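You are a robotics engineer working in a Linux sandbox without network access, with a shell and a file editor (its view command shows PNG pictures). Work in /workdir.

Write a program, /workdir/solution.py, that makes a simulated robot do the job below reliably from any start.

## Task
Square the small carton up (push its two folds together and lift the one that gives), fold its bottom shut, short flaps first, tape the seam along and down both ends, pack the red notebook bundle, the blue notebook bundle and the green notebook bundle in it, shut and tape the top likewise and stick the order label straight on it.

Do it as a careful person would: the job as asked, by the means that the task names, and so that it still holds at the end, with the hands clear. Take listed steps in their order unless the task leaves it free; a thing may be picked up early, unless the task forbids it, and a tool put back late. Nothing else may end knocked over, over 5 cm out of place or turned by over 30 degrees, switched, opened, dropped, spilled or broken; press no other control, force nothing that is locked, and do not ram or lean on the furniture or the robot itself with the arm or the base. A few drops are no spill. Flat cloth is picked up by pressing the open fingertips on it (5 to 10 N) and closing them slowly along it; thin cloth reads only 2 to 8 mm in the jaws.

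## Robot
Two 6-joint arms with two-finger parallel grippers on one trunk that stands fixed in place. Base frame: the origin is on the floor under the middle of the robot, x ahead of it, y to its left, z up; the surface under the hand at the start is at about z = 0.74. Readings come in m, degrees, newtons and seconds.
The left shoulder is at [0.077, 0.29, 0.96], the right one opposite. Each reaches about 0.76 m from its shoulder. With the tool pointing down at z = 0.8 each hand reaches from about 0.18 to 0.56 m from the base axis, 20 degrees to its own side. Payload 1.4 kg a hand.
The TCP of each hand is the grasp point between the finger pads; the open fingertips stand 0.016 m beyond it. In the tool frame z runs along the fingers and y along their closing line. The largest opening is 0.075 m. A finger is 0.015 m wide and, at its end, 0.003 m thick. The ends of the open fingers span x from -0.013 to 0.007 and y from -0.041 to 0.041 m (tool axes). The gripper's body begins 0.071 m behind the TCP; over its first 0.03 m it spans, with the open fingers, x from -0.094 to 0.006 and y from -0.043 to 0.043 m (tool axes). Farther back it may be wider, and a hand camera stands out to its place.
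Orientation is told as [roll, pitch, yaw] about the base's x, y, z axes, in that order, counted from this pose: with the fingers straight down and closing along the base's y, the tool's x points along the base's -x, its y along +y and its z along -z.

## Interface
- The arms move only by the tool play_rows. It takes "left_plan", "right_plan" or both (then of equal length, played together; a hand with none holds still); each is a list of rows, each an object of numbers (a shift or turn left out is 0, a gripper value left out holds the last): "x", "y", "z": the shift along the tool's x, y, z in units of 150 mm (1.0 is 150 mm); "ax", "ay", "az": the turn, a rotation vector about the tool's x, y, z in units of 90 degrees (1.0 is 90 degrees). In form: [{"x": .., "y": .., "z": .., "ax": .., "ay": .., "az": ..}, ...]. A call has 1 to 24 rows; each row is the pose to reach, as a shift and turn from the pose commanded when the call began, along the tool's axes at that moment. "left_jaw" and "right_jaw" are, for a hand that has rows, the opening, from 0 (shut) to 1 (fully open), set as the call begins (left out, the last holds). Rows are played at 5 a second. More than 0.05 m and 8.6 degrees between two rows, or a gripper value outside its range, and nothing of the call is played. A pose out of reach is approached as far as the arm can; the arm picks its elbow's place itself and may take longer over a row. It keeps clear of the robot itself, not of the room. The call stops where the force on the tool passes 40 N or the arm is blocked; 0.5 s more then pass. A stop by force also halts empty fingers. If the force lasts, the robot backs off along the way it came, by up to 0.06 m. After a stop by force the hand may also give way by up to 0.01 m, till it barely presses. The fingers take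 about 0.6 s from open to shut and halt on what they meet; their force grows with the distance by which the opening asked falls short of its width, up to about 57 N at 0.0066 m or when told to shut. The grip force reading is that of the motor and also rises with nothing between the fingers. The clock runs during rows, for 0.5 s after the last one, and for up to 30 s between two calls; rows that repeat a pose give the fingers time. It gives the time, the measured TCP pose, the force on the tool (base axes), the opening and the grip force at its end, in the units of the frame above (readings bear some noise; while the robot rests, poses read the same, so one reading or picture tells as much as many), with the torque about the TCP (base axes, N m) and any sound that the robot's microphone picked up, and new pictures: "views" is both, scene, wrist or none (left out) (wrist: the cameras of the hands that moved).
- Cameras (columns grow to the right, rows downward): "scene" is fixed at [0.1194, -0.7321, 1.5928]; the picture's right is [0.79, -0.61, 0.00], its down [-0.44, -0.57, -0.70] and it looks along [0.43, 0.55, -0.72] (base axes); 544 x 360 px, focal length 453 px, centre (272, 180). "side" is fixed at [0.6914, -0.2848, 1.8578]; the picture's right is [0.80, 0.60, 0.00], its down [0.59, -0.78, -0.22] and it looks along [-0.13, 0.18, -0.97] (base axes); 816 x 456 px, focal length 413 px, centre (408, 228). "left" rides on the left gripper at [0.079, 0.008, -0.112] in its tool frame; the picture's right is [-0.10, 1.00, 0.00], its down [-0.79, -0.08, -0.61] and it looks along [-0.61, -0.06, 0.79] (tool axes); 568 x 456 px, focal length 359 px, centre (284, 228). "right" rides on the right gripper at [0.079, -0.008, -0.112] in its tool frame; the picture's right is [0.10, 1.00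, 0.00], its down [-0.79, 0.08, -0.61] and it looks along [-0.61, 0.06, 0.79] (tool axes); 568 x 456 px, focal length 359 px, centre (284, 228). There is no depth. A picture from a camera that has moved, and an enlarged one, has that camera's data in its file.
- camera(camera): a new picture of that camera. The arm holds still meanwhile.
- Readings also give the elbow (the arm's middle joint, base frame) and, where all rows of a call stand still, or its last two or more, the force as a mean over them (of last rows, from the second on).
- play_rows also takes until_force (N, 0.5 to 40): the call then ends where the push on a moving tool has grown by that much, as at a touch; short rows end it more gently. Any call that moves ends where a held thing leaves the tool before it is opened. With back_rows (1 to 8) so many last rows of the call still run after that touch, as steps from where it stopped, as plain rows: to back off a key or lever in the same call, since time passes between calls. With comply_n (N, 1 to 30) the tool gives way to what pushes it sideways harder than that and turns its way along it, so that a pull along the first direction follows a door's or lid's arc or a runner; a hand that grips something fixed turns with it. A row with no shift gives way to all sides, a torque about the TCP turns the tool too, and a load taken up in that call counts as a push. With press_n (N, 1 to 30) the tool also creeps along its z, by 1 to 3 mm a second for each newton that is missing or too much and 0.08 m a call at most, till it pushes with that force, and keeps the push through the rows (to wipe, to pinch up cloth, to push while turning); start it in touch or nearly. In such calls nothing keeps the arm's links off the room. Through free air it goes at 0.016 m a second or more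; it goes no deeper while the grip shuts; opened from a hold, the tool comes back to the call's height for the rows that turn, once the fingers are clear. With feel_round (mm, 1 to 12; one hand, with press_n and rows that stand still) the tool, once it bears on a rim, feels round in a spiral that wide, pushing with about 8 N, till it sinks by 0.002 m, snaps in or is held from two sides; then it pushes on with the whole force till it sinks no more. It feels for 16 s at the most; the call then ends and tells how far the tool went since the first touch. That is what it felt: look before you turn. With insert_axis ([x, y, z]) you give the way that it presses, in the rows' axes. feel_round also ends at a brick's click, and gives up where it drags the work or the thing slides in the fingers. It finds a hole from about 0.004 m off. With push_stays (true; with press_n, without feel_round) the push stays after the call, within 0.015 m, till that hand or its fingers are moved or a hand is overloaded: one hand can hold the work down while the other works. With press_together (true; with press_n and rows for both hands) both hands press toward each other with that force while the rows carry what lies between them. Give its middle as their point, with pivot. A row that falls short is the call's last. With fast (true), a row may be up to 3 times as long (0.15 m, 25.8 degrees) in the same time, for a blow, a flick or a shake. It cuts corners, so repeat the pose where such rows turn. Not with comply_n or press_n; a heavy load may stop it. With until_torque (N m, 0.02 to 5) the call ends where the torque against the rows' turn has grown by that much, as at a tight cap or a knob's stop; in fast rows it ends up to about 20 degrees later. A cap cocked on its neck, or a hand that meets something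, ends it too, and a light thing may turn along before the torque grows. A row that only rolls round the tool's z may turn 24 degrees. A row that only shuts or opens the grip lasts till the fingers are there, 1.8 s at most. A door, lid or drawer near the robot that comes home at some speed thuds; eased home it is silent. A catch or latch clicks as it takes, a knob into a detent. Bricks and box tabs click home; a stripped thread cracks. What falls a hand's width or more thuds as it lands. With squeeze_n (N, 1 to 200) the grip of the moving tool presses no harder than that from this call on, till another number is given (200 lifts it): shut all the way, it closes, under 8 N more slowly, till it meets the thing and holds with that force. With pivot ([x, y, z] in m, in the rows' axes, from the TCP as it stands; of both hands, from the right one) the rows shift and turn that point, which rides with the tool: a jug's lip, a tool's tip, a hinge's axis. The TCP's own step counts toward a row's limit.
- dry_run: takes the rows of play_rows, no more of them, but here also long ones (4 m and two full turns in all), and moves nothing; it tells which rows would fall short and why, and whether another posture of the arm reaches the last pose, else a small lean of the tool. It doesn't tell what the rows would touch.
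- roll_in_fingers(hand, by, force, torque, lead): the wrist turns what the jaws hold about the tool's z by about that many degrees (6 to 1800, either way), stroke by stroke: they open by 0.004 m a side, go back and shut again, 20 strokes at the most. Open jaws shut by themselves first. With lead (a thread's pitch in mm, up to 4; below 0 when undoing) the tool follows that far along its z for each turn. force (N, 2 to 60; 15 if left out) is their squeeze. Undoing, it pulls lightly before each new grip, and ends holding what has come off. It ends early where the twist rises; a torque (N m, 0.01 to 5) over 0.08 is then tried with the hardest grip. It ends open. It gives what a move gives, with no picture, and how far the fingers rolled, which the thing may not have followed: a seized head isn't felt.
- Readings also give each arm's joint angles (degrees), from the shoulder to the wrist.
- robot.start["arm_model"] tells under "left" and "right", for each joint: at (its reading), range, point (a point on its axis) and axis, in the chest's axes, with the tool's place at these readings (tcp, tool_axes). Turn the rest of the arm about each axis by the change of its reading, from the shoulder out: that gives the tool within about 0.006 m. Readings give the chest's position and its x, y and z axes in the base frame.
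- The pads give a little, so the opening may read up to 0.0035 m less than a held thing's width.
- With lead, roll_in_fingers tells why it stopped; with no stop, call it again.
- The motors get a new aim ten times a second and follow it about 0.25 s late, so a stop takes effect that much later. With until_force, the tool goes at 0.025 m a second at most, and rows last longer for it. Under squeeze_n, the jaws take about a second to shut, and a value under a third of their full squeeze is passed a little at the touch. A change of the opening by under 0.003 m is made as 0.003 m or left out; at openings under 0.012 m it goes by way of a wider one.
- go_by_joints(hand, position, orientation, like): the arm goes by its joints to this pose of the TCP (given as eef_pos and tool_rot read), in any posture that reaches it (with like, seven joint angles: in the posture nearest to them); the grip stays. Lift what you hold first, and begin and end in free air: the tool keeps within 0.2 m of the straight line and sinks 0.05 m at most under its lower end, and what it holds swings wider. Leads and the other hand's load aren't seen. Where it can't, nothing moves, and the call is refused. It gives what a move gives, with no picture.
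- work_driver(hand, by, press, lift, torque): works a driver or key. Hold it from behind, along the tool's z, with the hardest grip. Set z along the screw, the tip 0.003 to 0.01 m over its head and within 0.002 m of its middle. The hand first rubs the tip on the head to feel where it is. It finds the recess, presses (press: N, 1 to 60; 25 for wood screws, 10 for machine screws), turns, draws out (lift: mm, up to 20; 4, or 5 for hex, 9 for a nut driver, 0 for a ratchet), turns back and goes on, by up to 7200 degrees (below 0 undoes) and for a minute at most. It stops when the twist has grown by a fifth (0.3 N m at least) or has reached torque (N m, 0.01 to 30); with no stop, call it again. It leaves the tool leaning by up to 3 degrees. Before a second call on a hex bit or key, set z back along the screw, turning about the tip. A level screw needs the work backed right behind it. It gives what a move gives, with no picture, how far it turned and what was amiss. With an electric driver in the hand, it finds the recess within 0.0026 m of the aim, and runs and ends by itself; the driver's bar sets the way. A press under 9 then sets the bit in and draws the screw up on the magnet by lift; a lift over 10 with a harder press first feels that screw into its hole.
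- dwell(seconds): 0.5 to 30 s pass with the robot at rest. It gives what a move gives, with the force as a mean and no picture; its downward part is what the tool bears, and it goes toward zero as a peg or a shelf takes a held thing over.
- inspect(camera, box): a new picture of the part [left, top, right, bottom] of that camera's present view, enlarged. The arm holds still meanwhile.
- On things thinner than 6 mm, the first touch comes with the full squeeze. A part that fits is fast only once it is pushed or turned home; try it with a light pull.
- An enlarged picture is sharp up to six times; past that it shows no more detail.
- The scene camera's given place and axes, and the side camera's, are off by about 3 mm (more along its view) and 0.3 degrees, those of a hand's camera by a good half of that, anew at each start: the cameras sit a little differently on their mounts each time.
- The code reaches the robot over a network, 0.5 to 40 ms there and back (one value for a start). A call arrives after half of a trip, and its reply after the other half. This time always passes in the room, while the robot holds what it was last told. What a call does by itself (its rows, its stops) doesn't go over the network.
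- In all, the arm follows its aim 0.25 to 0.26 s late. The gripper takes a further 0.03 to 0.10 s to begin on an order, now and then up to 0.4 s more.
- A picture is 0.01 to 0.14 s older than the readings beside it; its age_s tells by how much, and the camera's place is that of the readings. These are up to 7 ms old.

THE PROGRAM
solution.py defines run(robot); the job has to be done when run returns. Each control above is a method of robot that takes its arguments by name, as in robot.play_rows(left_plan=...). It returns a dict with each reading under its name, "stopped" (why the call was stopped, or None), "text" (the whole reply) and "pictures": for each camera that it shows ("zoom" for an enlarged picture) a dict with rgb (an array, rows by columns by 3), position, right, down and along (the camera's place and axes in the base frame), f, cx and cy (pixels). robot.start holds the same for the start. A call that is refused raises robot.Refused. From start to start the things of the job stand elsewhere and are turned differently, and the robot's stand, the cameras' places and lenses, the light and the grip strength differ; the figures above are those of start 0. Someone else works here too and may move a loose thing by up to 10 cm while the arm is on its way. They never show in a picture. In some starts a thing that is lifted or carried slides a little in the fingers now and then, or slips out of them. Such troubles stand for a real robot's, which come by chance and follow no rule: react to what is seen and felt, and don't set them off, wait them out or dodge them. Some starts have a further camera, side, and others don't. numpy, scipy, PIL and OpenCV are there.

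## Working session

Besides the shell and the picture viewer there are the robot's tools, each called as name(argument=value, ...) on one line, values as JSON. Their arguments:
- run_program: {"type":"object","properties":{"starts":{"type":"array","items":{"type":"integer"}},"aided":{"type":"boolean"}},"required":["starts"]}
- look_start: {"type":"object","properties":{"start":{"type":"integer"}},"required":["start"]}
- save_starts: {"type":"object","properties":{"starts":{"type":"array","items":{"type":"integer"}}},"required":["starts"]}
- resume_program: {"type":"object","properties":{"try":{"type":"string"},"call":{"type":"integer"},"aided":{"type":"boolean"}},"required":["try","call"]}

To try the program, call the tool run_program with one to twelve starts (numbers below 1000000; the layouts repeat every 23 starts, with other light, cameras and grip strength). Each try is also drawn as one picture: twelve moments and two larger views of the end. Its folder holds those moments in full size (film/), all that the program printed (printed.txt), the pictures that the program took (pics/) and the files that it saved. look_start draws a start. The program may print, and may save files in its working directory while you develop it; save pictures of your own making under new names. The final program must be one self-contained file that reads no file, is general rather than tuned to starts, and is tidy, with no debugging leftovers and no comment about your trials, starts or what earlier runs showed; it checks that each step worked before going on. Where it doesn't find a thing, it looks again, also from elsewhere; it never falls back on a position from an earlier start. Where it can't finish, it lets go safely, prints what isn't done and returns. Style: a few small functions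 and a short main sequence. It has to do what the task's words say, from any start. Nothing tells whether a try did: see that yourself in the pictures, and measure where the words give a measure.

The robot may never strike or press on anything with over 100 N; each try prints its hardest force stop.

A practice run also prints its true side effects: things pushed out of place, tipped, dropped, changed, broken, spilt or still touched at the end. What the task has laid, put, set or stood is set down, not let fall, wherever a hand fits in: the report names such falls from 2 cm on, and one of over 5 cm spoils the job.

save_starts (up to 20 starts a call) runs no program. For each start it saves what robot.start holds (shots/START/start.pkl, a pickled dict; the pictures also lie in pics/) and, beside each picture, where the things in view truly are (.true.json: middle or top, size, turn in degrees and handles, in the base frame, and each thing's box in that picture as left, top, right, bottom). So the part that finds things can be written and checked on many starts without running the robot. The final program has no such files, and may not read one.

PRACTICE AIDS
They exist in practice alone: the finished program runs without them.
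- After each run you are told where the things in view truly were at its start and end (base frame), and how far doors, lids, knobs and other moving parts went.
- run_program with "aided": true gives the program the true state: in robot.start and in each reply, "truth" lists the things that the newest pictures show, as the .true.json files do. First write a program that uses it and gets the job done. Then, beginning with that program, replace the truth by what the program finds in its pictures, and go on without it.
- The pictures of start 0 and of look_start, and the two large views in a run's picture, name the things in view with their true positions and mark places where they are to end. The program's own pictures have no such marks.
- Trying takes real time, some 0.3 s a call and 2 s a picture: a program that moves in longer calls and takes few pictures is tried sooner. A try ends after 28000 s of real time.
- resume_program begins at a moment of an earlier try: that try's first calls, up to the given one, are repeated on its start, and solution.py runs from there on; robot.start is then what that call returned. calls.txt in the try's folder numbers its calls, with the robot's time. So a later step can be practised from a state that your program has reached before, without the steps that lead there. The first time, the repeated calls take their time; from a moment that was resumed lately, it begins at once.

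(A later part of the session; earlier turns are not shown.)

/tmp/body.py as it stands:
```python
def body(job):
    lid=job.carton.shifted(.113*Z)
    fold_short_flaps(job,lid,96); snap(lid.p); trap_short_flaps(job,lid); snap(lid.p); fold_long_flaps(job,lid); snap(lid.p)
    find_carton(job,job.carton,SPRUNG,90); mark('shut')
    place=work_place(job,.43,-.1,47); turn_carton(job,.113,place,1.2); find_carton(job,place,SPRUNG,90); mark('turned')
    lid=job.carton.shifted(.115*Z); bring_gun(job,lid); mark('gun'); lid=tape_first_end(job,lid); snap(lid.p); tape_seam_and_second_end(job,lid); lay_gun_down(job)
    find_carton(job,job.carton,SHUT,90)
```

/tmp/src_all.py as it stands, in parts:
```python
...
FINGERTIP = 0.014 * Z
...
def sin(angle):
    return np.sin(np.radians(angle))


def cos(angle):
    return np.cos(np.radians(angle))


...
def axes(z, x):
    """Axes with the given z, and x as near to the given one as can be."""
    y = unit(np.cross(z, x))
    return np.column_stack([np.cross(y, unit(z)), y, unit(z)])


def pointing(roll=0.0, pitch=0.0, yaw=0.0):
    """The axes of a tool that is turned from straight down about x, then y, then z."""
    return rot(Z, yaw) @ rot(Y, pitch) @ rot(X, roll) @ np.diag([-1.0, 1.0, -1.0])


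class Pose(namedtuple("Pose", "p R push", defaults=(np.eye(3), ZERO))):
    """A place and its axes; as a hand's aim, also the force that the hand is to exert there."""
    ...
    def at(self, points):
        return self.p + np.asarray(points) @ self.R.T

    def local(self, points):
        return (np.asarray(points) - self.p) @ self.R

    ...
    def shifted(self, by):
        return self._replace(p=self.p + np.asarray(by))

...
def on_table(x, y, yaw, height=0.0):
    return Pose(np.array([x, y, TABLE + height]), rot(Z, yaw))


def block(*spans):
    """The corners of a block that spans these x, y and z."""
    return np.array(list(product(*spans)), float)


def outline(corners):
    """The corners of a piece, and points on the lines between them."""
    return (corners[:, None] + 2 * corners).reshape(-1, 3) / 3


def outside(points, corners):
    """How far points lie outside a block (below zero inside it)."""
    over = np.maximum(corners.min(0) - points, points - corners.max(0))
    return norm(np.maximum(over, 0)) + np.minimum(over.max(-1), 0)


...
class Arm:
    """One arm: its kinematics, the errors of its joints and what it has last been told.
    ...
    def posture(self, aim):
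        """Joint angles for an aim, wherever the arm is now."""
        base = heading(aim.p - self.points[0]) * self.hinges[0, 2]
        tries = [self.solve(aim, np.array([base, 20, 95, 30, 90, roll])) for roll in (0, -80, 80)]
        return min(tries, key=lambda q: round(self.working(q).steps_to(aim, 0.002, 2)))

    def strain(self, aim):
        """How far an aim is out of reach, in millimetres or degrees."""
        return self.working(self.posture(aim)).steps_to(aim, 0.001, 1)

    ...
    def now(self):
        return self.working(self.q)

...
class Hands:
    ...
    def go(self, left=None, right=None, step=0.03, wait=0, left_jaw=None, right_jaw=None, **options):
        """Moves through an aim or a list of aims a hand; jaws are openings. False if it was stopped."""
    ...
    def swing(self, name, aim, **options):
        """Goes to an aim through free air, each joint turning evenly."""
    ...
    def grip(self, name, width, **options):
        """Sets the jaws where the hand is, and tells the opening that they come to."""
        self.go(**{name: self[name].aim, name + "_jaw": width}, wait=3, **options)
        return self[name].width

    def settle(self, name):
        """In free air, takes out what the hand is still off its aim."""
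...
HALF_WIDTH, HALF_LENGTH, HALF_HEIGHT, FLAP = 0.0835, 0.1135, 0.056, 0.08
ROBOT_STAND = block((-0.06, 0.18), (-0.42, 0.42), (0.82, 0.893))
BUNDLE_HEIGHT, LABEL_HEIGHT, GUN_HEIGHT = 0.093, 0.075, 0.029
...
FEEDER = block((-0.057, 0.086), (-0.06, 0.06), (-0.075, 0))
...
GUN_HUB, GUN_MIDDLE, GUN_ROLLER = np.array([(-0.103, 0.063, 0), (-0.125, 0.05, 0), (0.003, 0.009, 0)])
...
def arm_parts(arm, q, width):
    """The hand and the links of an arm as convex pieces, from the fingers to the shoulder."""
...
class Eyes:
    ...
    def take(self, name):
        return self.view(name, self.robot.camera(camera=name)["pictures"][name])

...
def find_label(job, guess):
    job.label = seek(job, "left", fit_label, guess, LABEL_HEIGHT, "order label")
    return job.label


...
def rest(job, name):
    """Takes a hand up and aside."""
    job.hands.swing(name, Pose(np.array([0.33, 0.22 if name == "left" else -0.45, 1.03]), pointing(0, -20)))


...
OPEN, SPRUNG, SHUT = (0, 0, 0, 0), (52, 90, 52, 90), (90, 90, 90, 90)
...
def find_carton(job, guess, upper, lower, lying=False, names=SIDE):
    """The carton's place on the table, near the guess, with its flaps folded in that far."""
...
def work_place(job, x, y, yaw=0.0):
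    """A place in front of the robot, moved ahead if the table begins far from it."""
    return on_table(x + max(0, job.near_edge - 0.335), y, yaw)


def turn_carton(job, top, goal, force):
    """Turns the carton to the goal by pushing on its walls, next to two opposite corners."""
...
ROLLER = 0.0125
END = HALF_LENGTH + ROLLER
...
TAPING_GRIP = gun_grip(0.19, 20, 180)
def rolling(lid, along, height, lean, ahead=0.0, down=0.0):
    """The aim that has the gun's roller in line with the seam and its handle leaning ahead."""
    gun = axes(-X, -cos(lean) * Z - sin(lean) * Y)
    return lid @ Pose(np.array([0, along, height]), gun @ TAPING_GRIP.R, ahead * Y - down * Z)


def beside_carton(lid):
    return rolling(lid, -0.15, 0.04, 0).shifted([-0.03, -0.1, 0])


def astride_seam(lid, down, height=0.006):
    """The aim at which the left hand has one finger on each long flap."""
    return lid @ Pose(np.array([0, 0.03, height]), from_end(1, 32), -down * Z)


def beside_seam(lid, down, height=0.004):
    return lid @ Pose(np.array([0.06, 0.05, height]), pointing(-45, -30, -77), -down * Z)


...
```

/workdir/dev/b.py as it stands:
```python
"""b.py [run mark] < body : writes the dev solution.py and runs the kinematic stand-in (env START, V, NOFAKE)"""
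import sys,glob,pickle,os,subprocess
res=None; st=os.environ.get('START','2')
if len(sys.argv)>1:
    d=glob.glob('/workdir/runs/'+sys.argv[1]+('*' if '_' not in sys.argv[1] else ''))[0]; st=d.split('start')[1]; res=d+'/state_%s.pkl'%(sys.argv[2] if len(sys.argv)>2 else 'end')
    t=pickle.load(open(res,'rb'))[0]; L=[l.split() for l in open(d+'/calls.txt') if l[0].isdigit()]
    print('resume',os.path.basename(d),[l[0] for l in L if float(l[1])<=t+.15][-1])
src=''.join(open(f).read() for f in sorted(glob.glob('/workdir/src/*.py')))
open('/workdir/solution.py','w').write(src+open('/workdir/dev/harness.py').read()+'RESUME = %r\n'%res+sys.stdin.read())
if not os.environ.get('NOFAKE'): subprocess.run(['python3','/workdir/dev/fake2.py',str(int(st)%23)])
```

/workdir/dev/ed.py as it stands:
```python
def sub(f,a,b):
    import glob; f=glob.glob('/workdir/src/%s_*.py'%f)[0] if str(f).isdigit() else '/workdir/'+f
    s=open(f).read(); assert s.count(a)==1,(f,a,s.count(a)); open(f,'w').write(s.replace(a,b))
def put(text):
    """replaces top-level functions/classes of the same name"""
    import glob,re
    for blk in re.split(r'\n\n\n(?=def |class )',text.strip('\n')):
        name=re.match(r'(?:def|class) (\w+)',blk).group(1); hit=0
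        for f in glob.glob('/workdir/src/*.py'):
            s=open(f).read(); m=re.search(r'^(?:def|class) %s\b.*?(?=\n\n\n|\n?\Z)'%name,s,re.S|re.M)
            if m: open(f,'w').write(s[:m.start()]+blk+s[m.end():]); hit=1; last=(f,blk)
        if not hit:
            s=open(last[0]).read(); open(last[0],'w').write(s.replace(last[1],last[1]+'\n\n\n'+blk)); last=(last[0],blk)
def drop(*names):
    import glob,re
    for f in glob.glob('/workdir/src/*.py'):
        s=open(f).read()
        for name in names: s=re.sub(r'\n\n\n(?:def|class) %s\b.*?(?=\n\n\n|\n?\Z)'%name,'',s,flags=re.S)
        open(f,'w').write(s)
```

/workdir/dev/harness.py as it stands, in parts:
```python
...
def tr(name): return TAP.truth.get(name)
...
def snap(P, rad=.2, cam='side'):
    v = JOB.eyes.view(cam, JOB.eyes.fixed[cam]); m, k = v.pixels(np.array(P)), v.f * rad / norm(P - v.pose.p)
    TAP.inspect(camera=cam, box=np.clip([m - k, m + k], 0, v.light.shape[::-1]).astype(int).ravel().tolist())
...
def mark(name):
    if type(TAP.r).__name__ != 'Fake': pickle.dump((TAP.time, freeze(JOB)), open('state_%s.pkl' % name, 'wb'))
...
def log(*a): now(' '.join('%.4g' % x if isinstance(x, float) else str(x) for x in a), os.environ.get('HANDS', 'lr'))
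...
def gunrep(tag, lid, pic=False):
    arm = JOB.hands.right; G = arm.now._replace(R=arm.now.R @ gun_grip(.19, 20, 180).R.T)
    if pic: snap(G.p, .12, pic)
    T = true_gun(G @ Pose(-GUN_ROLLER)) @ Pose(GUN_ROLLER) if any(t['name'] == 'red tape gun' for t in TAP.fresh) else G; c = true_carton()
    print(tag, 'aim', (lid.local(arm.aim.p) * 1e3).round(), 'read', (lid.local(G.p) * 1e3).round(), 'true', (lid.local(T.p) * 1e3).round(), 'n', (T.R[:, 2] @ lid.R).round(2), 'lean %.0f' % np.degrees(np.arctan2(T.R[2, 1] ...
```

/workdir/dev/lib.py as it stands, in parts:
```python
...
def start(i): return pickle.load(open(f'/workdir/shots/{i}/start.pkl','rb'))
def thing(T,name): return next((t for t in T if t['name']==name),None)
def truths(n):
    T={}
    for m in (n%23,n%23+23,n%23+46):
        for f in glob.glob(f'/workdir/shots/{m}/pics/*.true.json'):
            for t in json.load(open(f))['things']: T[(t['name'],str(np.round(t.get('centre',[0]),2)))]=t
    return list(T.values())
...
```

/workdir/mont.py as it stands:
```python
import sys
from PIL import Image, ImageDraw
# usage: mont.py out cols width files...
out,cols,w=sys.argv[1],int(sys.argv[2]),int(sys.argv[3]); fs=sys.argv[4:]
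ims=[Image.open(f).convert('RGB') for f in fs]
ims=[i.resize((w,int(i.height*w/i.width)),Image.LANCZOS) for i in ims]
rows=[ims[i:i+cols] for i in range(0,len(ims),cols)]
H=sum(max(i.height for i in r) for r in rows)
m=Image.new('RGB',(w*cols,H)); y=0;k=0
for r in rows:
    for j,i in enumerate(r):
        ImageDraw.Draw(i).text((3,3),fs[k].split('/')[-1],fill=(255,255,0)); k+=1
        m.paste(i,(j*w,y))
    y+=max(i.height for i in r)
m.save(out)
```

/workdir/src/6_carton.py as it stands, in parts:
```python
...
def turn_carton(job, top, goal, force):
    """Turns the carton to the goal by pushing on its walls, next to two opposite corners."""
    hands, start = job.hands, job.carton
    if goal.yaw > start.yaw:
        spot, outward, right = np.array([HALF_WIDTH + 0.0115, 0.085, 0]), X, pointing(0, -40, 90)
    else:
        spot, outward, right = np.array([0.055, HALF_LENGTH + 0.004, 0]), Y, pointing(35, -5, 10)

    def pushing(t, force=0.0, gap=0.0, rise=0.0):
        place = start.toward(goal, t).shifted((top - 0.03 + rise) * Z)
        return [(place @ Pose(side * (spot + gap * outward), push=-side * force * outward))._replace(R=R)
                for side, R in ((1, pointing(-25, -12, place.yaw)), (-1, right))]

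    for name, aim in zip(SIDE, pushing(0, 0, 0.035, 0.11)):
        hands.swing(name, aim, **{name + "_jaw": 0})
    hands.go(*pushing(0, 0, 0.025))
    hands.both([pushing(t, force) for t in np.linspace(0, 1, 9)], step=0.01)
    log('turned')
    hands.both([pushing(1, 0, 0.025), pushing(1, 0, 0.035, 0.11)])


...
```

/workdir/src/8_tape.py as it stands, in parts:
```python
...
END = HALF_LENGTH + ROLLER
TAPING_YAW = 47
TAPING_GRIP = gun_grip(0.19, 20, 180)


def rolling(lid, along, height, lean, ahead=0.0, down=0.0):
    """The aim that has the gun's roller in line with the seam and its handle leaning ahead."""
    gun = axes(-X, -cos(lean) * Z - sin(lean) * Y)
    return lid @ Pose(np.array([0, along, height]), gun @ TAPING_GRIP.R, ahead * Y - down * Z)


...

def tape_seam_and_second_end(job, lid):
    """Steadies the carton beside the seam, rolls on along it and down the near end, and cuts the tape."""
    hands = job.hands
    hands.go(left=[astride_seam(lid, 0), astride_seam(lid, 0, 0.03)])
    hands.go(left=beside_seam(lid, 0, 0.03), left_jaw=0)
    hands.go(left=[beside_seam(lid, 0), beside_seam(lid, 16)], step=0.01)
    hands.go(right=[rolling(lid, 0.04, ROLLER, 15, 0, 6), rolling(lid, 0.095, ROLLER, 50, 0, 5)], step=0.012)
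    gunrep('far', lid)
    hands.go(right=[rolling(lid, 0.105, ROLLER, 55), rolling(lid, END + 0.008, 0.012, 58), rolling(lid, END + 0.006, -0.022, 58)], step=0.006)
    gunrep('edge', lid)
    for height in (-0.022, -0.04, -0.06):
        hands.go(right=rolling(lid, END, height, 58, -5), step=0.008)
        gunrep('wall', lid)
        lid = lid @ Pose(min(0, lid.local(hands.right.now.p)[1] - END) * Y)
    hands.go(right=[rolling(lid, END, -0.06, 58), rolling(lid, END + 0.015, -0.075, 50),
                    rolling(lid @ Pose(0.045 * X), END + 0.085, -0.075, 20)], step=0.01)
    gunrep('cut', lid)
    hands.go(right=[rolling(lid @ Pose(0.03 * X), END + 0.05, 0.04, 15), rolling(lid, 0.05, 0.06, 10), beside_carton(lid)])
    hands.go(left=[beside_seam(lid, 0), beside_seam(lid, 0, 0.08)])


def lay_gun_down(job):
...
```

```bash
cd /workdir && cat > /tmp/s.py <<'E'
import sys; sys.path.insert(0,'dev')
from lib import *
st=start(5); A=Arm('right',st); L=Arm('left',st); A.point=FINGERTIP+TAPING_GRIP.local(GUN_ROLLER)
for n in range(23):
    t=thing(truths(n),'order label'); print(n,t['centre'][:2],t['yaw']+90,end='; ')
print()
for top in (.115,.194):
  for x,y,yaw in product((.41,.44,.47),(-.1,-.15),(38,47,56)):
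    lid=on_table(x,y,yaw,top); s=[];c=[]
    for aim in (rolling(lid,-END-.02,-.058,2),rolling(lid,-END,.022,5),rolling(lid,.04,ROLLER,15),rolling(lid,END+.008,.012,58),rolling(lid,END,-.06,58),rolling(lid,END+.015,-.075,50)):
        q=A.posture(aim); s.append(A.strain(aim)); c.append(outside(np.vstack([outline(p) for p in arm_parts(A,q,.02)[:-2]]),ROBOT_STAND).min())
    print(top,x,y,yaw,np.round(s).astype(int),np.round(np.array(c[-2:])*1e3).astype(int),round(L.strain(astride_seam(lid,0))),round(L.strain(beside_seam(lid,0))))
E
python3 /tmp/s.py
```

```text
0 [0.613, 0.068] -23.0; 1 [0.559, 0.101] 19.0; 2 [0.59, 0.1] 0.0; 3 [0.584, 0.155] 35.0; 4 [0.64, 0.1] 0.0; 5 [0.552, 0.049] 18.0; 6 [0.59, 0.1] 0.0; 7 [0.672, 0.199] -5.0; 8 [0.661, 0.195] 10.0; 9 [0.619, -0.046] 12.0; 10 [0.628, 0.189] -15.0; 11 [0.538, 0.211] -25.0; 12 [0.637, 0.086] 7.0; 13 [0.586, -0.006] 27.0; 14 [0.777, 0.134] -22.0; 15 [0.59, 0.05] 0.0; 16 [0.587, 0.069] 6.0; 17 [0.666, 0.021] 17.0; 18 [0.625, 0.206] -8.0; 19 [0.575, 0.16] 6.0; 20 [0.64, 0.15] 0.0; 21 [0.628, 0.191] -8.0; 22 [0.634, 0.042] -11.0; 
0.115 0.41 -0.1 38 [0 0 0 0 0 0] [-19 -20] 0 0
0.115 0.41 -0.1 47 [0 0 0 0 0 0] [-22 -24] 0 0
0.115 0.41 -0.1 56 [0 0 0 0 0 0] [-22 -24] 0 0
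0.115 0.41 -0.15 38 [0 0 0 0 0 0] [-19 -20] 0 0
0.115 0.41 -0.15 47 [0 0 0 0 0 0] [-22 -24] 0 0
0.115 0.41 -0.15 56 [0 0 0 0 0 0] [-22 -24] 0 0
0.115 0.44 -0.1 38 [0 0 0 0 0 0] [-14 -14] 0 0
0.115 0.44 -0.1 47 [0 0 0 0 0 0] [-17 -17] 0 0
0.115 0.44 -0.1 56 [0 0 0 0 0 0] [-17 -17] 0 0
0.115 0.44 -0.15 38 [0 0 0 0 0 0] [-14 -14] 0 0
0.115 0.44 -0.15 47 [0 0 0 0 0 0] [-17 -17] 0 0
0.115 0.44 -0.15 56 [0 0 0 0 0 0] [-17 -17] 0 0
0.115 0.47 -0.1 38 [0 0 0 0 0 0] [2 3] 0 0
0.115 0.47 -0.1 47 [0 0 0 0 0 0] [-6 -6] 0 0
0.115 0.47 -0.1 56 [0 0 0 0 0 0] [-8 -6] 0 0
0.115 0.47 -0.15 38 [0 0 0 0 0 0] [2 3] 0 1
0.115 0.47 -0.15 47 [0 0 0 0 0 0] [-6 -6] 0 0
0.115 0.47 -0.15 56 [0 0 0 0 0 0] [-8 -6] 0 0
0.194 0.41 -0.1 38 [0 0 0 0 0 0] [57 55] 0 0
0.194 0.41 -0.1 47 [0 0 0 0 0 0] [57 55] 0 0
0.194 0.41 -0.1 56 [0 0 0 0 0 0] [57 55] 0 0
0.194 0.41 -0.15 38 [0 0 0 0 0 0] [57 55] 0 0
0.194 0.41 -0.15 47 [0 0 0 0 0 0] [57 55] 0 0
0.194 0.41 -0.15 56 [0 0 0 0 0 0] [57 55] 0 0
0.194 0.44 -0.1 38 [0 0 0 0 0 0] [59 57] 0 0
0.194 0.44 -0.1 47 [0 0 0 0 0 0] [57 55] 0 0
0.194 0.44 -0.1 56 [0 0 0 0 0 0] [57 55] 0 0
0.194 0.44 -0.15 38 [0 0 0 0 0 0] [59 57] 0 0
0.194 0.44 -0.15 47 [0 0 0 0 0 0] [57 55] 0 0
0.194 0.44 -0.15 56 [0 0 0 0 0 0] [57 55] 0 0
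0.194 0.47 -0.1 38 [0 0 0 0 0 0] [65 65] 0 2
0.194 0.47 -0.1 47 [0 0 0 0 0 0] [63 62] 0 0
0.194 0.47 -0.1 56 [0 0 0 0 0 0] [62 60] 0 0
0.194 0.47 -0.15 38 [0 0 0 0 0 0] [65 65] 0 5
0.194 0.47 -0.15 47 [0 0 0 0 0 0] [63 62] 0 0
0.194 0.47 -0.15 56 [0 0 0 0 0 0] [62 60] 0 0
```

```bash
cd /workdir && ls runs/060_start5/pics | tr '\n' ' ' | cut -c1-600; ls runs/064_start5/pics/*.png | tail -12 | xargs -n1 basename | tr '\n' ' '; cat last.sh; grep -h "wall\|edge\|cut\|far" runs/064_start5/printed.txt | cut -c1-170
```

```text
240_zoom.json 240_zoom.png 243_left.json 243_left.png 245_right.json 245_right.png 246_zoom.json 246_zoom.png 247_zoom.json 247_zoom.png 255_left.json 255_left.png 257_right.json 257_right.png 258_zoom.json 258_zoom.png 259_zoom.json 259_zoom.png 261_right.json 261_right.png 280_right.json 280_right.png 281_zoom.json 281_zoom.png 
283_zoom.png 312_left.png 313_zoom.png #!/bin/bash
# montage of the last N pictures of the last run: last.sh cols width N [pattern]
d=$(ls -d runs/* | sort -V | tail -1); python3 mont.py 2>/dev/null /tmp/m.png ${1:-3} ${2:-544} $(ls $d/pics/*.png | sort -V | grep -v '/000_' | grep -E "${4:-zoom}" | tail -${3:-3})
wall aim [   0. -126.  -58.] read [   2. -127.  -50.] true [  -1. -126.  -48.] n [-1.   -0.01 -0.05] lean 3 c [  1.  -1. -58.] kbf=90 fbf=90 lbf=90 lw=89 rbf=90 rip
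wall aim [   0. -126.  -35.] read [   5. -128.  -30.] true [   0. -126.  -27.] n [-1.   -0.   -0.03] lean 3 c [  1.  -1. -58.] kbf=90 fbf=90 lbf=90 lw=89 rbf=90 rip
wall aim [   0. -126.  -12.] read [   5. -128.   -7.] true [   0. -125.   -3.] n [-1.   -0.   -0.03] lean 3 c [  1.  -1. -58.] kbf=90 fbf=90 lbf=90 lw=89 rbf=90 rip
far aim [-0. 95. 12.] read [ 2. 92. 14.] true [-3. 93. 13.] n [-1.   -0.   -0.03] lean 51 c [  0.  -1. -58.] kbf=90 fbf=90 lbf=90 lw=89 rbf=90 rip, rip, rip
edge aim [  0. 132. -22.] read [  2. 126. -18.] true [ -3. 128. -17.] n [-1.    0.   -0.03] lean 59 c [  0.  -1. -58.] kbf=90 fbf=90 lbf=90 lw=89 rbf=90 
wall aim [  0. 126. -22.] read [ -1. 116. -18.] true [ -3. 117. -17.] n [-1.    0.02 -0.05] lean 59 c [  4. -11. -58.] kbf=90 fbf=90 lbf=90 lw=89 rbf=90 rip
wall aim [  0. 126. -40.] read [  9. 126. -35.] true [  6. 126. -31.] n [-1.   -0.01 -0.06] lean 58 c [  4.  -2. -58.] kbf=90 fbf=90 lbf=90 lw=89 rbf=90 rip
wall aim [  0. 126. -60.] read [  9. 126. -57.] true [  6. 126. -53.] n [-1.   -0.01 -0.06] lean 58 c [  4.  -1. -58.] kbf=90 fbf=90 lbf=90 lw=89 rbf=90 rip
cut aim [ -0. 201. -80.] read [  2. 193. -77.] true [ -3. 195. -78.] n [-1.    0.02 -0.03] lean 36 c [  4.  -1. -58.] kbf=90 fbf=90 lbf=90 lw=89 rbf=90 
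```

```bash
cd /workdir && python3 mont.py /tmp/m.png 2 700 runs/060_start5/pics/261_right.png runs/064_start5/pics/283_zoom.png
```

```text
(no output)
```

View /tmp/m.png

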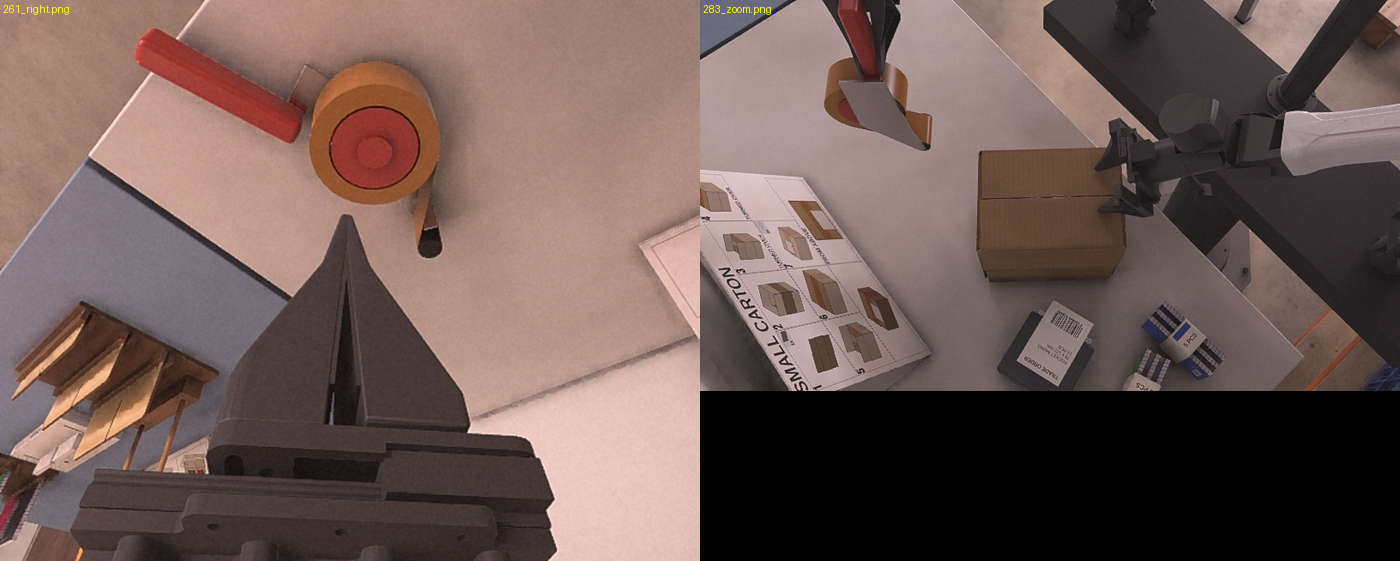

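```bash
cd /workdir && python3 - <<'E'
import sys; sys.path.insert(0,'dev')
from ed import *
put('''
def tape_seam_and_second_end(job, lid):
    """Steadies the carton beside the seam, rolls on along it and down the near end, and cuts the tape."""
    hands = job.hands
    hands.go(left=[astride_seam(lid, 0), astride_seam(lid, 0, 0.03)])
    hands.go(left=beside_seam(lid, 0, 0.03), left_jaw=0)
    hands.go(left=[beside_seam(lid, 0), beside_seam(lid, 16)], step=0.01)
    hands.go(right=[rolling(lid, 0.04, ROLLER, 15, 0, 6), rolling(lid, 0.095, ROLLER, 44, 0, 5)], step=0.012)
    gunrep('far', lid)
    hands.go(right=[rolling(lid, 0.105, ROLLER, 46), rolling(lid, END + 0.008, 0.012, 48), rolling(lid, END + 0.006, -0.022, 46)], step=0.006)
    gunrep('edge', lid)
    for height in (-0.022, -0.04, -0.058):
        hands.go(right=rolling(lid, END, height, 44, -5), step=0.008)
        gunrep('wall', lid)
        lid = lid @ Pose(min(0, lid.local(hands.right.now.p)[1] - END) * Y)
    aside = lid @ Pose(0.03 * X)
    hands.go(right=[rolling(lid, END, -0.058, 44), rolling(lid, END + 0.02, -0.07, 32), rolling(aside, END + 0.09, -0.07, 15)], step=0.01)
    gunrep('cut', lid)
    hands.go(right=[rolling(lid, END + 0.05, 0.04, 15), rolling(lid, 0.05, 0.06, 10), beside_carton(lid)])
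    hands.go(left=[beside_seam(lid, 0), beside_seam(lid, 0, 0.08)])
''')
E
sed -i 's/work_place(job,.43,-.1,47)/work_place(job,.45,-.12,45)/' /tmp/body.py; python3 dev/b.py 065 < /tmp/body.py
sed -i 's/for n in range(23)/for n in ()/; s/(.115,.194)/(.115,)/; s/(-.1,-.15)/(-.12,)/; s/-.06,58/-.058,44/; s/END+.015,-.075,50/END+.02,-.07,32/' /tmp/s.py; python3 /tmp/s.py
```

```text
fake 5 t=167
resume 065_start5 449

0.115 0.41 -0.12 38 [0 0 0 0 0 0] [2 5] 0 0
0.115 0.41 -0.12 47 [0 0 0 0 0 0] [2 5] 0 0
0.115 0.41 -0.12 56 [0 0 0 0 0 0] [2 5] 0 0
0.115 0.44 -0.12 38 [0 0 0 0 0 0] [11 15] 0 0
0.115 0.44 -0.12 47 [0 0 0 0 0 0] [ 9 13] 0 0
0.115 0.44 -0.12 56 [0 0 0 0 0 0] [ 8 12] 0 0
0.115 0.47 -0.12 38 [0 0 0 0 0 0] [26 31] 0 0
0.115 0.47 -0.12 47 [0 0 0 0 0 0] [20 26] 0 0
0.115 0.47 -0.12 56 [0 0 0 0 0 0] [20 26] 0 0
```

```bash
cd /workdir && python3 - <<'E'
import sys; sys.path.insert(0,'dev')
from ed import *
sub(8,"TAPING_YAW = 47\n","")
sub(8,"def rolling(",'''def taping_place(job):
    """Where the right hand can roll the gun along the whole seam, clear of the label feeder."""
    place = work_place(job, 0.46, -0.12, 45)
    return place.shifted(1.4 * min(0, place.local(job.label.at(FEEDER))[:, 0].min() - 0.1) * Y)


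def rolling(''')
sub(6,"(top - 0.03 + rise)","(top - 0.026 + rise)")
E
sed -i 's/work_place(job,.45,-.12,45)/taping_place(job)/' /tmp/body.py; python3 dev/b.py 065 < /tmp/body.py
```

```text
fake 5 t=167
resume 065_start5 449
```

resume_program(try="065_start5", call=449, aided=true)

```text
start 5: the program ran to its end; ended at 856 s after 101 calls; force stops 0; side effects: none; picture: runs/069_start5/film.png
truly, at the start (base frame, m): small carton middle [0.47, -0.159, 0.742], turned -86.0 degrees; notebook bundle middle [0.351, 0.031, 0.786], turned 10.0 degrees; small carton inside top [0.421, -0.162, 0.823], turned -86.0 degrees; notebook bundle middle [0.39, 0.181, 0.786], turned -175.0 degrees; notebook bundle middle [0.502, 0.194, 0.786], turned -68.0 degrees; order label middle [0.552, 0.049, 0.815], turned -72.0 degrees; small carton left bottom flap middle [0.376, -0.135, 0.748], turned to 0.0 degrees (shut 90.0, open 0.0); small carton front bottom flap middle [0.374, -0.166, 0.742], turned to 0.0 degrees (shut 90.0, open 0.0); small carton left wall middle [0.468, -0.129, 0.748], turned to 2.0 degrees (shut 90.0, open 0.0); small carton back bottom flap middle [0.385, -0.325, 0.751], turned to 0.0 degrees (shut 90.0, open 0.0); small carton right bottom flap middle [0.391, -0.355, 0.745], turned to -0.0 degrees (shut 90.0, open 0.0); small carton left top flap middle [0.56, -0.122, 0.748], turned to 0.0 degrees (shut 90.0, open 0.0); small carton back wall middle [0.482, -0.318, 0.751], turned to 178.0 degrees (shut 90.0, open 0.0); small carton front top flap middle [0.566, -0.152, 0.742], turned to 0.0 degrees (shut 90.0, open 0.0); small carton right wall middle [0.484, -0.348, 0.745], turned to 2.0 degrees (shut 90.0, open 0.0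); label feeder middle [0.576, 0.057, 0.777], turned -72.0 degrees
truly, at the end (base frame, m): small carton middle [0.483, -0.039, 0.797], turned -43.0 degrees; notebook bundle middle [0.473, -0.14, 0.793], turned 136.0 degrees; notebook bundle middle [0.424, -0.102, 0.79], turned -42.0 degrees; notebook bundle middle [0.384, -0.061, 0.793], turned -43.0 degrees; order label middle [0.552, 0.049, 0.815], turned -72.0 degrees; small carton left top flap middle [0.376, -0.05, 0.849], turned to 89.9 degrees (shut 90.0, open 0.0); small carton back top flap middle [0.4, -0.13, 0.853], turned to 90.2 degrees (shut 90.0, open 0.0); small carton left wall middle [0.346, -0.023, 0.797], turned to 89.1 degrees (shut 90.0, open 0.0); small carton front top flap middle [0.455, -0.069, 0.853], turned to 90.2 degrees (shut 90.0, open 0.0); small carton back wall middle [0.372, -0.16, 0.797], turned to 90.9 degrees (shut 90.0, open 0.0); small carton right top flap middle [0.479, -0.149, 0.849], turned to 89.9 degrees (shut 90.0, open 0.0); small carton left bottom flap middle [0.376, -0.05, 0.745], turned to 89.7 degrees (shut 90.0, open 0.0); small carton right wall middle [0.509, -0.176, 0.797], turned to 89.1 degrees (shut 90.0, open 0.0); small carton back bottom flap middle [0.4, -0.13, 0.742], turned to 90.0 degrees (shut 90.0, open 0.0); label feeder middle [0.576, 0.057, 0.777], turned -72.0 degrees; small carton right bottom flap middle [0.479, -0.149, 0.745], turned to 89.7 degrees (shut 90.0, open 0.0)
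truly, parts that move: small carton left bottom flap turns from 90 (shut) to 0 (open) degrees: 0 at the start, 0 to 89.8 on the way, 89.7 at the end; small carton front bottom flap turns from 90 (shut) to 0 (open) degrees: 0 at the start, 0 to 90.1 on the way, 90.1 at the end; small carton left wall turns from 90 (shut) to 0 (open) degrees: 2 at the start, 2 to 89.2 on the way, 89.1 at the end; small carton back bottom flap turns from 90 (shut) to 0 (open) degrees: 0 at the start, 0 to 90.1 on the way, 90 at the end; small carton right bottom flap turns from 90 (shut) to 0 (open) degrees: -0 at the start, -0 to 89.9 on the way, 89.7 at the end; small carton left top flap turns from 90 (shut) to 0 (open) degrees: 0 at the start, 0 to 95.7 on the way, 89.9 at the end; small carton back wall turns from 90 (shut) to 0 (open) degrees: 178 at the start, 90.8 to 178 on the way, 90.9 at the end; small carton front top flap turns from 90 (shut) to 0 (open) degrees: 0 at the start, -0.2 to 90.3 on the way, 90.2 at the end
722s (0.380 -0.041 -3.3) skew 1.8 sure 0.95 true [ 0.381 -0.044  0.797] [-3.0] kbf=90 ktf=51 ftf=49 lbf=89 ltf=87 lw=89 rbf=89 rtf=87
turned kbf=90 ktf=51 ftf=49 lbf=89 ltf=87 lw=89 rbf=89 rtf=87 [ 0.427 -0.099  0.797] (47.0, 90) l [0.464 0.005 0.825] e[-3. -2. -2.] F[ 3. -1. -1.] r [ 0.449 -0.241  0.828] e[-4.  6.  1.] F[-6.  3. -1.]
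  find_carton 744s (0.425 -0.097 46.1) skew 2.6 sure 0.96 true [ 0.427 -0.099  0.797] [47.0] kbf=90 ktf=51 ftf=49 lbf=89 ltf=87 lw=89 rbf=89 rtf=87
  seek 749s tape gun (0.505 -0.653 20.4)
wall aim [   0. -126.  -58.] read [  11. -128.  -50.] true [   8. -129.  -48.] n [-1.   -0.01 -0.05] lean 4 c [  0.  -3. -58.] kbf=90 ktf=90 ftf=90 lbf=89 ltf=90 lw=89 rbf=89 rtf=90 snaprip
wall aim [   0. -126.  -35.] read [   9. -128.  -30.] true [   7. -129.  -28.] n [-1.   -0.01 -0.05] lean 5 c [  0.  -3. -58.] kbf=90 ktf=90 ftf=90 lbf=89 ltf=90 lw=89 rbf=89 rtf=90 rip
wall aim [   0. -126.  -12.] read [   7. -129.   -8.] true [   4. -128.   -5.] n [-1.   -0.01 -0.04] lean 4 c [  0.  -3. -58.] kbf=90 ktf=90 ftf=90 lbf=89 ltf=90 lw=89 rbf=89 rtf=90 rip
top aim [ -0. -55.  12.] read [ -4. -70.  12.] true [ -9. -73.  14.] n [-1.    0.01 -0.02] lean 6 c [  0.  -3. -58.] kbf=90 ktf=90 ftf=90 lbf=89 ltf=90 lw=89 rbf=89 rtf=90 rip, rip
far aim [-0. 95. 12.] read [-2. 91. 13.] true [-5. 91. 13.] n [-1.   -0.01 -0.03] lean 45 c [  0.  -3. -58.] kbf=90 ktf=90 ftf=90 lbf=89 ltf=90 lw=89 rbf=89 rtf=90 rip, rip, rip
edge aim [  0. 132. -22.] read [  1. 124. -15.] true [ -3. 124. -15.] n [-1.   -0.   -0.04] lean 47 c [  0.  -3. -58.] kbf=90 ktf=90 ftf=90 lbf=89 ltf=90 lw=89 rbf=89 rtf=90 
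wall aim [  0. 126. -22.] read [  3. 125. -16.] true [  1. 125. -14.] n [-1.   -0.01 -0.05] lean 44 c [  0.  -3. -58.] kbf=90 ktf=90 ftf=90 lbf=89 ltf=90 lw=89 rbf=89 rtf=90 rip
wall aim [  0. 126. -40.] read [  8. 127. -33.] true [  6. 126. -31.] n [-1.   -0.   -0.07] lean 43 c [  0.  -2. -58.] kbf=90 ktf=90 ftf=90 lbf=89 ltf=90 lw=89 rbf=89 rtf=90 rip
wall aim [  0. 126. -58.] read [  8. 127. -53.] true [  7. 125. -50.] n [-1.   -0.01 -0.07] lean 44 c [  0.  -2. -58.] kbf=90 ktf=90 ftf=90 lbf=89 ltf=90 lw=89 rbf=89 rtf=90 rip
cut aim [ 30. 216. -70.] read [ 31. 208. -65.] true [ 28. 210. -66.] n [-1.    0.   -0.04] lean 15 c [  0.  -2. -58.] kbf=90 ktf=90 ftf=90 lbf=89 ltf=90 lw=89 rbf=89 rtf=90 
  NOTE 818 heard snap
  find_carton 856s (0.426 -0.098 46.1) skew 2.6 sure 0.96 true [ 0.427 -0.099  0.797] [47.0] kbf=90 ktf=90 ftf=90 lbf=89 ltf=89 lw=89 rbf=89 rtf=89
```

```bash
cd /workdir && cut -c1-220 runs/069_start5/printed.txt | sed -n 5,12p; ./last.sh 4 400 8 'zoom|left'
```

```text
trap kbf=90 fbf=90 ftf=53 lbf=89 ltf=95 lw=89 rbf=89 rtf=89 [ 0.378 -0.041  0.797] (-1.0, 90) l [0.456 0.028 0.862] e[ 3. -6.  5.] F[ 4. -5.  7.] r [ 0.45  -0.114  0.863] e[3. 6. 5.] F[4. 5. 8.]
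out fbf=90 ftf=53 lbf=89 ltf=88 lw=89 rbf=89 rtf=89 [ 0.378 -0.041  0.797] (-1.0, 90) l [0.466 0.103 0.863] e[ 2. -1. -1.] F[ 0. -2. -2.] r [ 0.45  -0.114  0.863] e[3. 6. 6.] F[2. 4. 9.]
pinch 0.0032 kbf=90 ftf=55 lbf=89 ltf=88 lw=89 rbf=89 rtf=87 [ 0.378 -0.042  0.797] (-2.0, 90) l [0.466 0.103 0.863] e[ 3. -1. -1.] F[ 1. -2. -3.] r [ 0.449 -0.127  0.86 ] e[4. 2. 2.] F[3. 3. 7.]
front kbf=90 ktf=90 ftf=56 lbf=89 ltf=90 lw=89 rbf=89 rtf=90 [ 0.381 -0.044  0.797] (-3.0, 90) l [ 0.36  -0.028  0.866] e[  6. -19.  13.] F[ 3. -5.  8.] r [ 0.449 -0.13   0.859] e[ 4. -1.  2.] F[2. 1. 2.]
out kbf=90 ktf=90 ftf=31 lbf=89 ltf=90 lw=89 rbf=89 rtf=90 [ 0.381 -0.044  0.797] (-3.0, 90) l [ 0.36  -0.029  0.866] e[  7. -20.  13.] F[ 2. -4.  8.] r [ 0.453 -0.188  0.867] e[1. 2. 0.] F[-3.  4.  3.]
shut kbf=90 ktf=90 ftf=90 lbf=89 ltf=90 lw=89 rbf=89 rtf=90 [ 0.381 -0.044  0.797] (-3.0, 90) l [ 0.36  -0.028  0.866] e[  6. -19.  13.] F[ 3. -5.  8.] r [ 0.397 -0.077  0.864] e[9. 4. 6.] F[ 1.  0. 12.]
  find_carton 722s (0.380 -0.041 -3.3) skew 1.8 sure 0.95 true [ 0.381 -0.044  0.797] [-3.0] kbf=90 ktf=51 ftf=49 lbf=89 ltf=87 lw=89 rbf=89 rtf=87
turned kbf=90 ktf=51 ftf=49 lbf=89 ltf=87 lw=89 rbf=89 rtf=87 [ 0.427 -0.099  0.797] (47.0, 90) l [0.464 0.005 0.825] e[-3. -2. -2.] F[ 3. -1. -1.] r [ 0.449 -0.241  0.828] e[-4.  6.  1.] F[-6.  3. -1.]
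```

View /tmp/m.png

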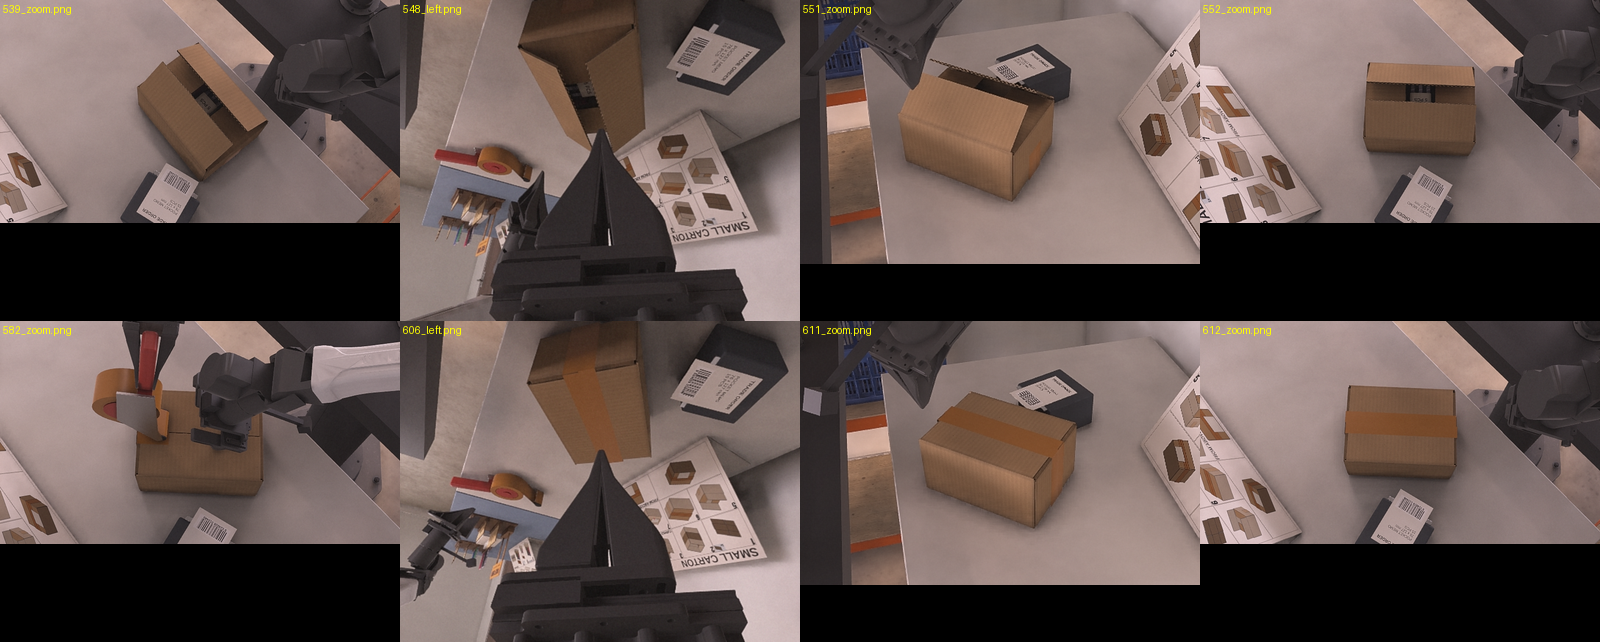

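```bash
cd /workdir && cat >> src/9_pack.py <<'E'


# ---------------------------------------------------------------- labelling

def label_grip(label, tilt=22):
    """The aim that has the label's near end between an upper and a lower finger."""
    return label @ Pose(-0.04 * X, axes(cos(tilt) * X - sin(tilt) * Z, -Y))


def take_label(job):
    hands = job.hands
    label = find_label(job, job.label.p)
    aim, back = label_grip(label), -label.R[:, 0]
    hands.swing("left", aim.shifted(0.05 * back + 0.1 * Z), left_jaw=0.035)
    for away in (0.04, 0):
        hands.go(left=aim.shifted(away * back), step=0.015)
        hands.settle("left")
    snap(label.p, .1, 'scene')
    log('grip', hands.grip("left", 0))
    snap(label.p, .1, 'scene')
    hands.go(left=aim.shifted(0.02 * back + 0.03 * Z), step=0.006)
    snap(label.p, .1, 'scene')
    hands.go(left=aim.shifted(0.04 * back + 0.14 * Z), step=0.012)
E
cat > /tmp/body.py <<'E'
def body(job):
    place=on_table(.43,-.22,48); turn_carton(job,.113,place,1.2); find_carton(job,place,SHUT,90); rest(job,'right'); mark('aside')
    take_label(job); p=job.hands.left.now.at(.03*Z); snap(p,.1,'scene'); snap(p,.1); job.eyes.take('left'); print(tr('order label'),job.hands.left.now.p,job.hands.left.width,job.hands.heard)
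E
python3 dev/b.py 069 < /tmp/body.py
```

```text
fake 5 t=38
    relaxed left take_label 7.4 [1326] [ 49.  23. 119. -18. 148. 118.]
    feeder left take_label 10.8 [1319] 
    relaxed left take_label>grip 4.55 [333] [ 44.  49. 115. -40. 145. 118.]
    feeder left take_label>grip 4.28 [333] 
resume 069_start5 550
```

```bash
cd /workdir && cat > /tmp/s.py <<'E'
import sys; sys.path.insert(0,'dev')
from lib import *
st=start(5); L=Arm('left',st)
BOX=block((-HALF_WIDTH,HALF_WIDTH),(-HALF_LENGTH,HALF_LENGTH),(0,.115))
for n in (0,1,3,5,7,9,11,13,14,15,17,22):
    t=thing(truths(n),'order label'); lab=on_table(*t['centre'][:2],t['yaw']+90,LABEL_HEIGHT); out=[]
    for side,tilt in product((-1,1),(12,22,32)):
        aim=lab@Pose(-.04*X,axes(cos(tilt)*X-sin(tilt)*Z,side*Y)); s=[];c=[]
        for a in (aim,aim.shifted(-.035*lab.R[:,0])):
            q=L.posture(a); s.append(L.strain(a)); P=np.vstack([outline(p) for p in arm_parts(L,q,.03)[:-2]])
            c.append(outside(on_table(.43,-.22,48).local(P),BOX).min())
        out.append('%2d/%3d'%(max(s),min(c)*1e3))
    print(n,*out,sep='  ')
for x,y,yaw in ((.43,-.22,48),(.43,-.26,48),(.43,-.22,30),(.42,-.26,20),(.40,-.3,0),(.46,-.12,45)):
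    lab=on_table(x,y,yaw-90,.125)
    print(x,y,yaw,[round(L.strain(lab@Pose(-.04*X,axes(cos(tilt)*X-sin(tilt)*Z,side*Y)))) for side,tilt in product((-1,1),(12,22,32))])
E
python3 /tmp/s.py
```

```text
0   0/114   0/114   0/114   0/126   0/126   0/126
1   0/ 14   5/ 21  11/ 31   0/ 19   0/ 20   0/ 28
3   4/ 41  12/ 37  18/ 38   0/  6   0/ 16   0/ 36
5   0/-19   8/-12  14/ -4   0/-11   0/-10   0/-11
7   0/196   0/196   0/199   0/214   0/213   0/214
9   0/-39   4/-28  10/-17   0/-45   0/-38   0/-26
11   3/263   0/258   0/254   9/250   0/247   0/244
13   6/-51  14/-46  22/-39   0/-42   0/-37   2/-22
14   0/236   0/236   0/239   0/251   0/250   0/255
15   0/ 25   0/ 25   0/ 25   0/ 29   0/ 35   0/ 37
17   0/ -3   3/ -1   8/  5   0/ -3   0/  1   0/ 24
22   0/ 59   0/ 59   0/ 60   0/ 68   0/ 72   0/ 72
0.43 -0.22 48 [0, 0, 0, 0, 0, 0]
0.43 -0.26 48 [0, 0, 0, 0, 0, 0]
0.43 -0.22 30 [0, 0, 0, 0, 0, 0]
0.42 -0.26 20 [0, 0, 0, 0, 0, 0]
0.4 -0.3 0 [0, 0, 0, 0, 0, 0]
0.46 -0.12 45 [0, 0, 0, 0, 0, 0]
```

```bash
cd /workdir && sed -i 's/on_table(.43,-.22,48).local/on_table(.42,-.32,8).local/; s/product((-1,1),(12,22,32))/product((1,),(15,22,30))/; s/((.43,-.22,48),/((.42,-.32,8),(.45,-.34,0),(.49,-.32,15),/' /tmp/s.py; python3 /tmp/s.py | tr '\n' ';'; sed -i 's/sin(tilt) \* Z, -Y))/sin(tilt) * Z, Y))/' src/9_pack.py; sed -i 's/on_table(.43,-.22,48)/work_place(job,.42,-.32,8)/' /tmp/body.py;  python3 dev/b.py 069 < /tmp/body.py
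```

```text
0   0/215   0/213   0/211;1   0/127   0/129   0/135;3   0/108   0/111   0/120;5   0/ 80   0/ 83   0/ 91;7   0/315   0/315   0/315;9   0/  4   0/ 13   0/ 22;11   6/369   0/366   0/362;13   0/ -4   0/  1   1/ 15;14   0/320   0/320   0/320;15   0/151   0/151   0/152;17   0/ 42   0/ 46   0/ 56;22   0/167   0/167   0/167;0.42 -0.32 8 [0, 0, 0];0.45 -0.34 0 [0, 0, 0];0.49 -0.32 15 [0, 0, 0];0.43 -0.26 48 [0, 0, 0];0.43 -0.22 30 [0, 0, 0];0.42 -0.26 20 [0, 0, 0];0.4 -0.3 0 [0, 0, 0];0.46 -0.12 45 [0, 0, 0];fake 5 t=40
    relaxed left turn_carton 8.85 [1075] [45. 63. 24. 57. 84. 54.]
    relaxed right turn_carton 12.4 [1075] [-38.  37.  65.  88.  64. -50.]
    relaxed left carton_views>look 4.41 [500] [45. 62. 24. 58. 85. 51.]
    relaxed right carton_views>look 8.21 [500] [-39.  36.  66.  88.  64. -51.]
    feeder left take_label 9.76 [1319] 
    feeder left take_label>grip 4.1 [333] 
resume 069_start5 550
```

```bash
cd /workdir && python3 - <<'E'
import sys; sys.path.insert(0,'dev')
from ed import *
sub(6,"spot, outward, right = np.array([HALF_WIDTH + 0.0115, 0.085, 0]), X, pointing(0, -40, 90)","spot, outward, left, right = np.array([HALF_WIDTH + 0.0115, 0.085, 0]), X, (-25, -12), pointing(0, -40, 90)")
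sub(6,"spot, outward, right = np.array([0.055, HALF_LENGTH + 0.004, 0]), Y, pointing(35, -5, 10)","spot, outward, left, right = np.array([0.055, HALF_LENGTH + 0.004, 0]), Y, (-48, -20), pointing(35, -15, 10)")
sub(6,"pointing(-25, -12, place.yaw)","pointing(*left, place.yaw)")
sub(9,"def label_grip(",'''def labelling_place(job):
    """Where the carton is clear of the hand that takes the label."""
    return work_place(job, 0.41, min(-0.25, job.label.at([-0.16, -0.1, 0])[1] - 0.18), 10)


def label_grip(''')
E
sed -i 's/work_place(job,.42,-.32,8)/labelling_place(job)/' /tmp/body.py;  python3 dev/b.py 069 < /tmp/body.py
```

```text
fake 5 t=37
    body left turn_carton -8.89 [1072] 
    feeder left take_label 9.76 [1324] 
    feeder left take_label>grip 4.1 [333] 
resume 069_start5 550
```

```bash
cd /workdir && sed -i 's/Y, (-48, -20), /Y, (-45, -12), /' src/6_carton.py;  python3 dev/b.py 069 < /tmp/body.py
```

```text
fake 5 t=37
    feeder left take_label 9.76 [1324] 
    feeder left take_label>grip 4.1 [333] 
resume 069_start5 550
```

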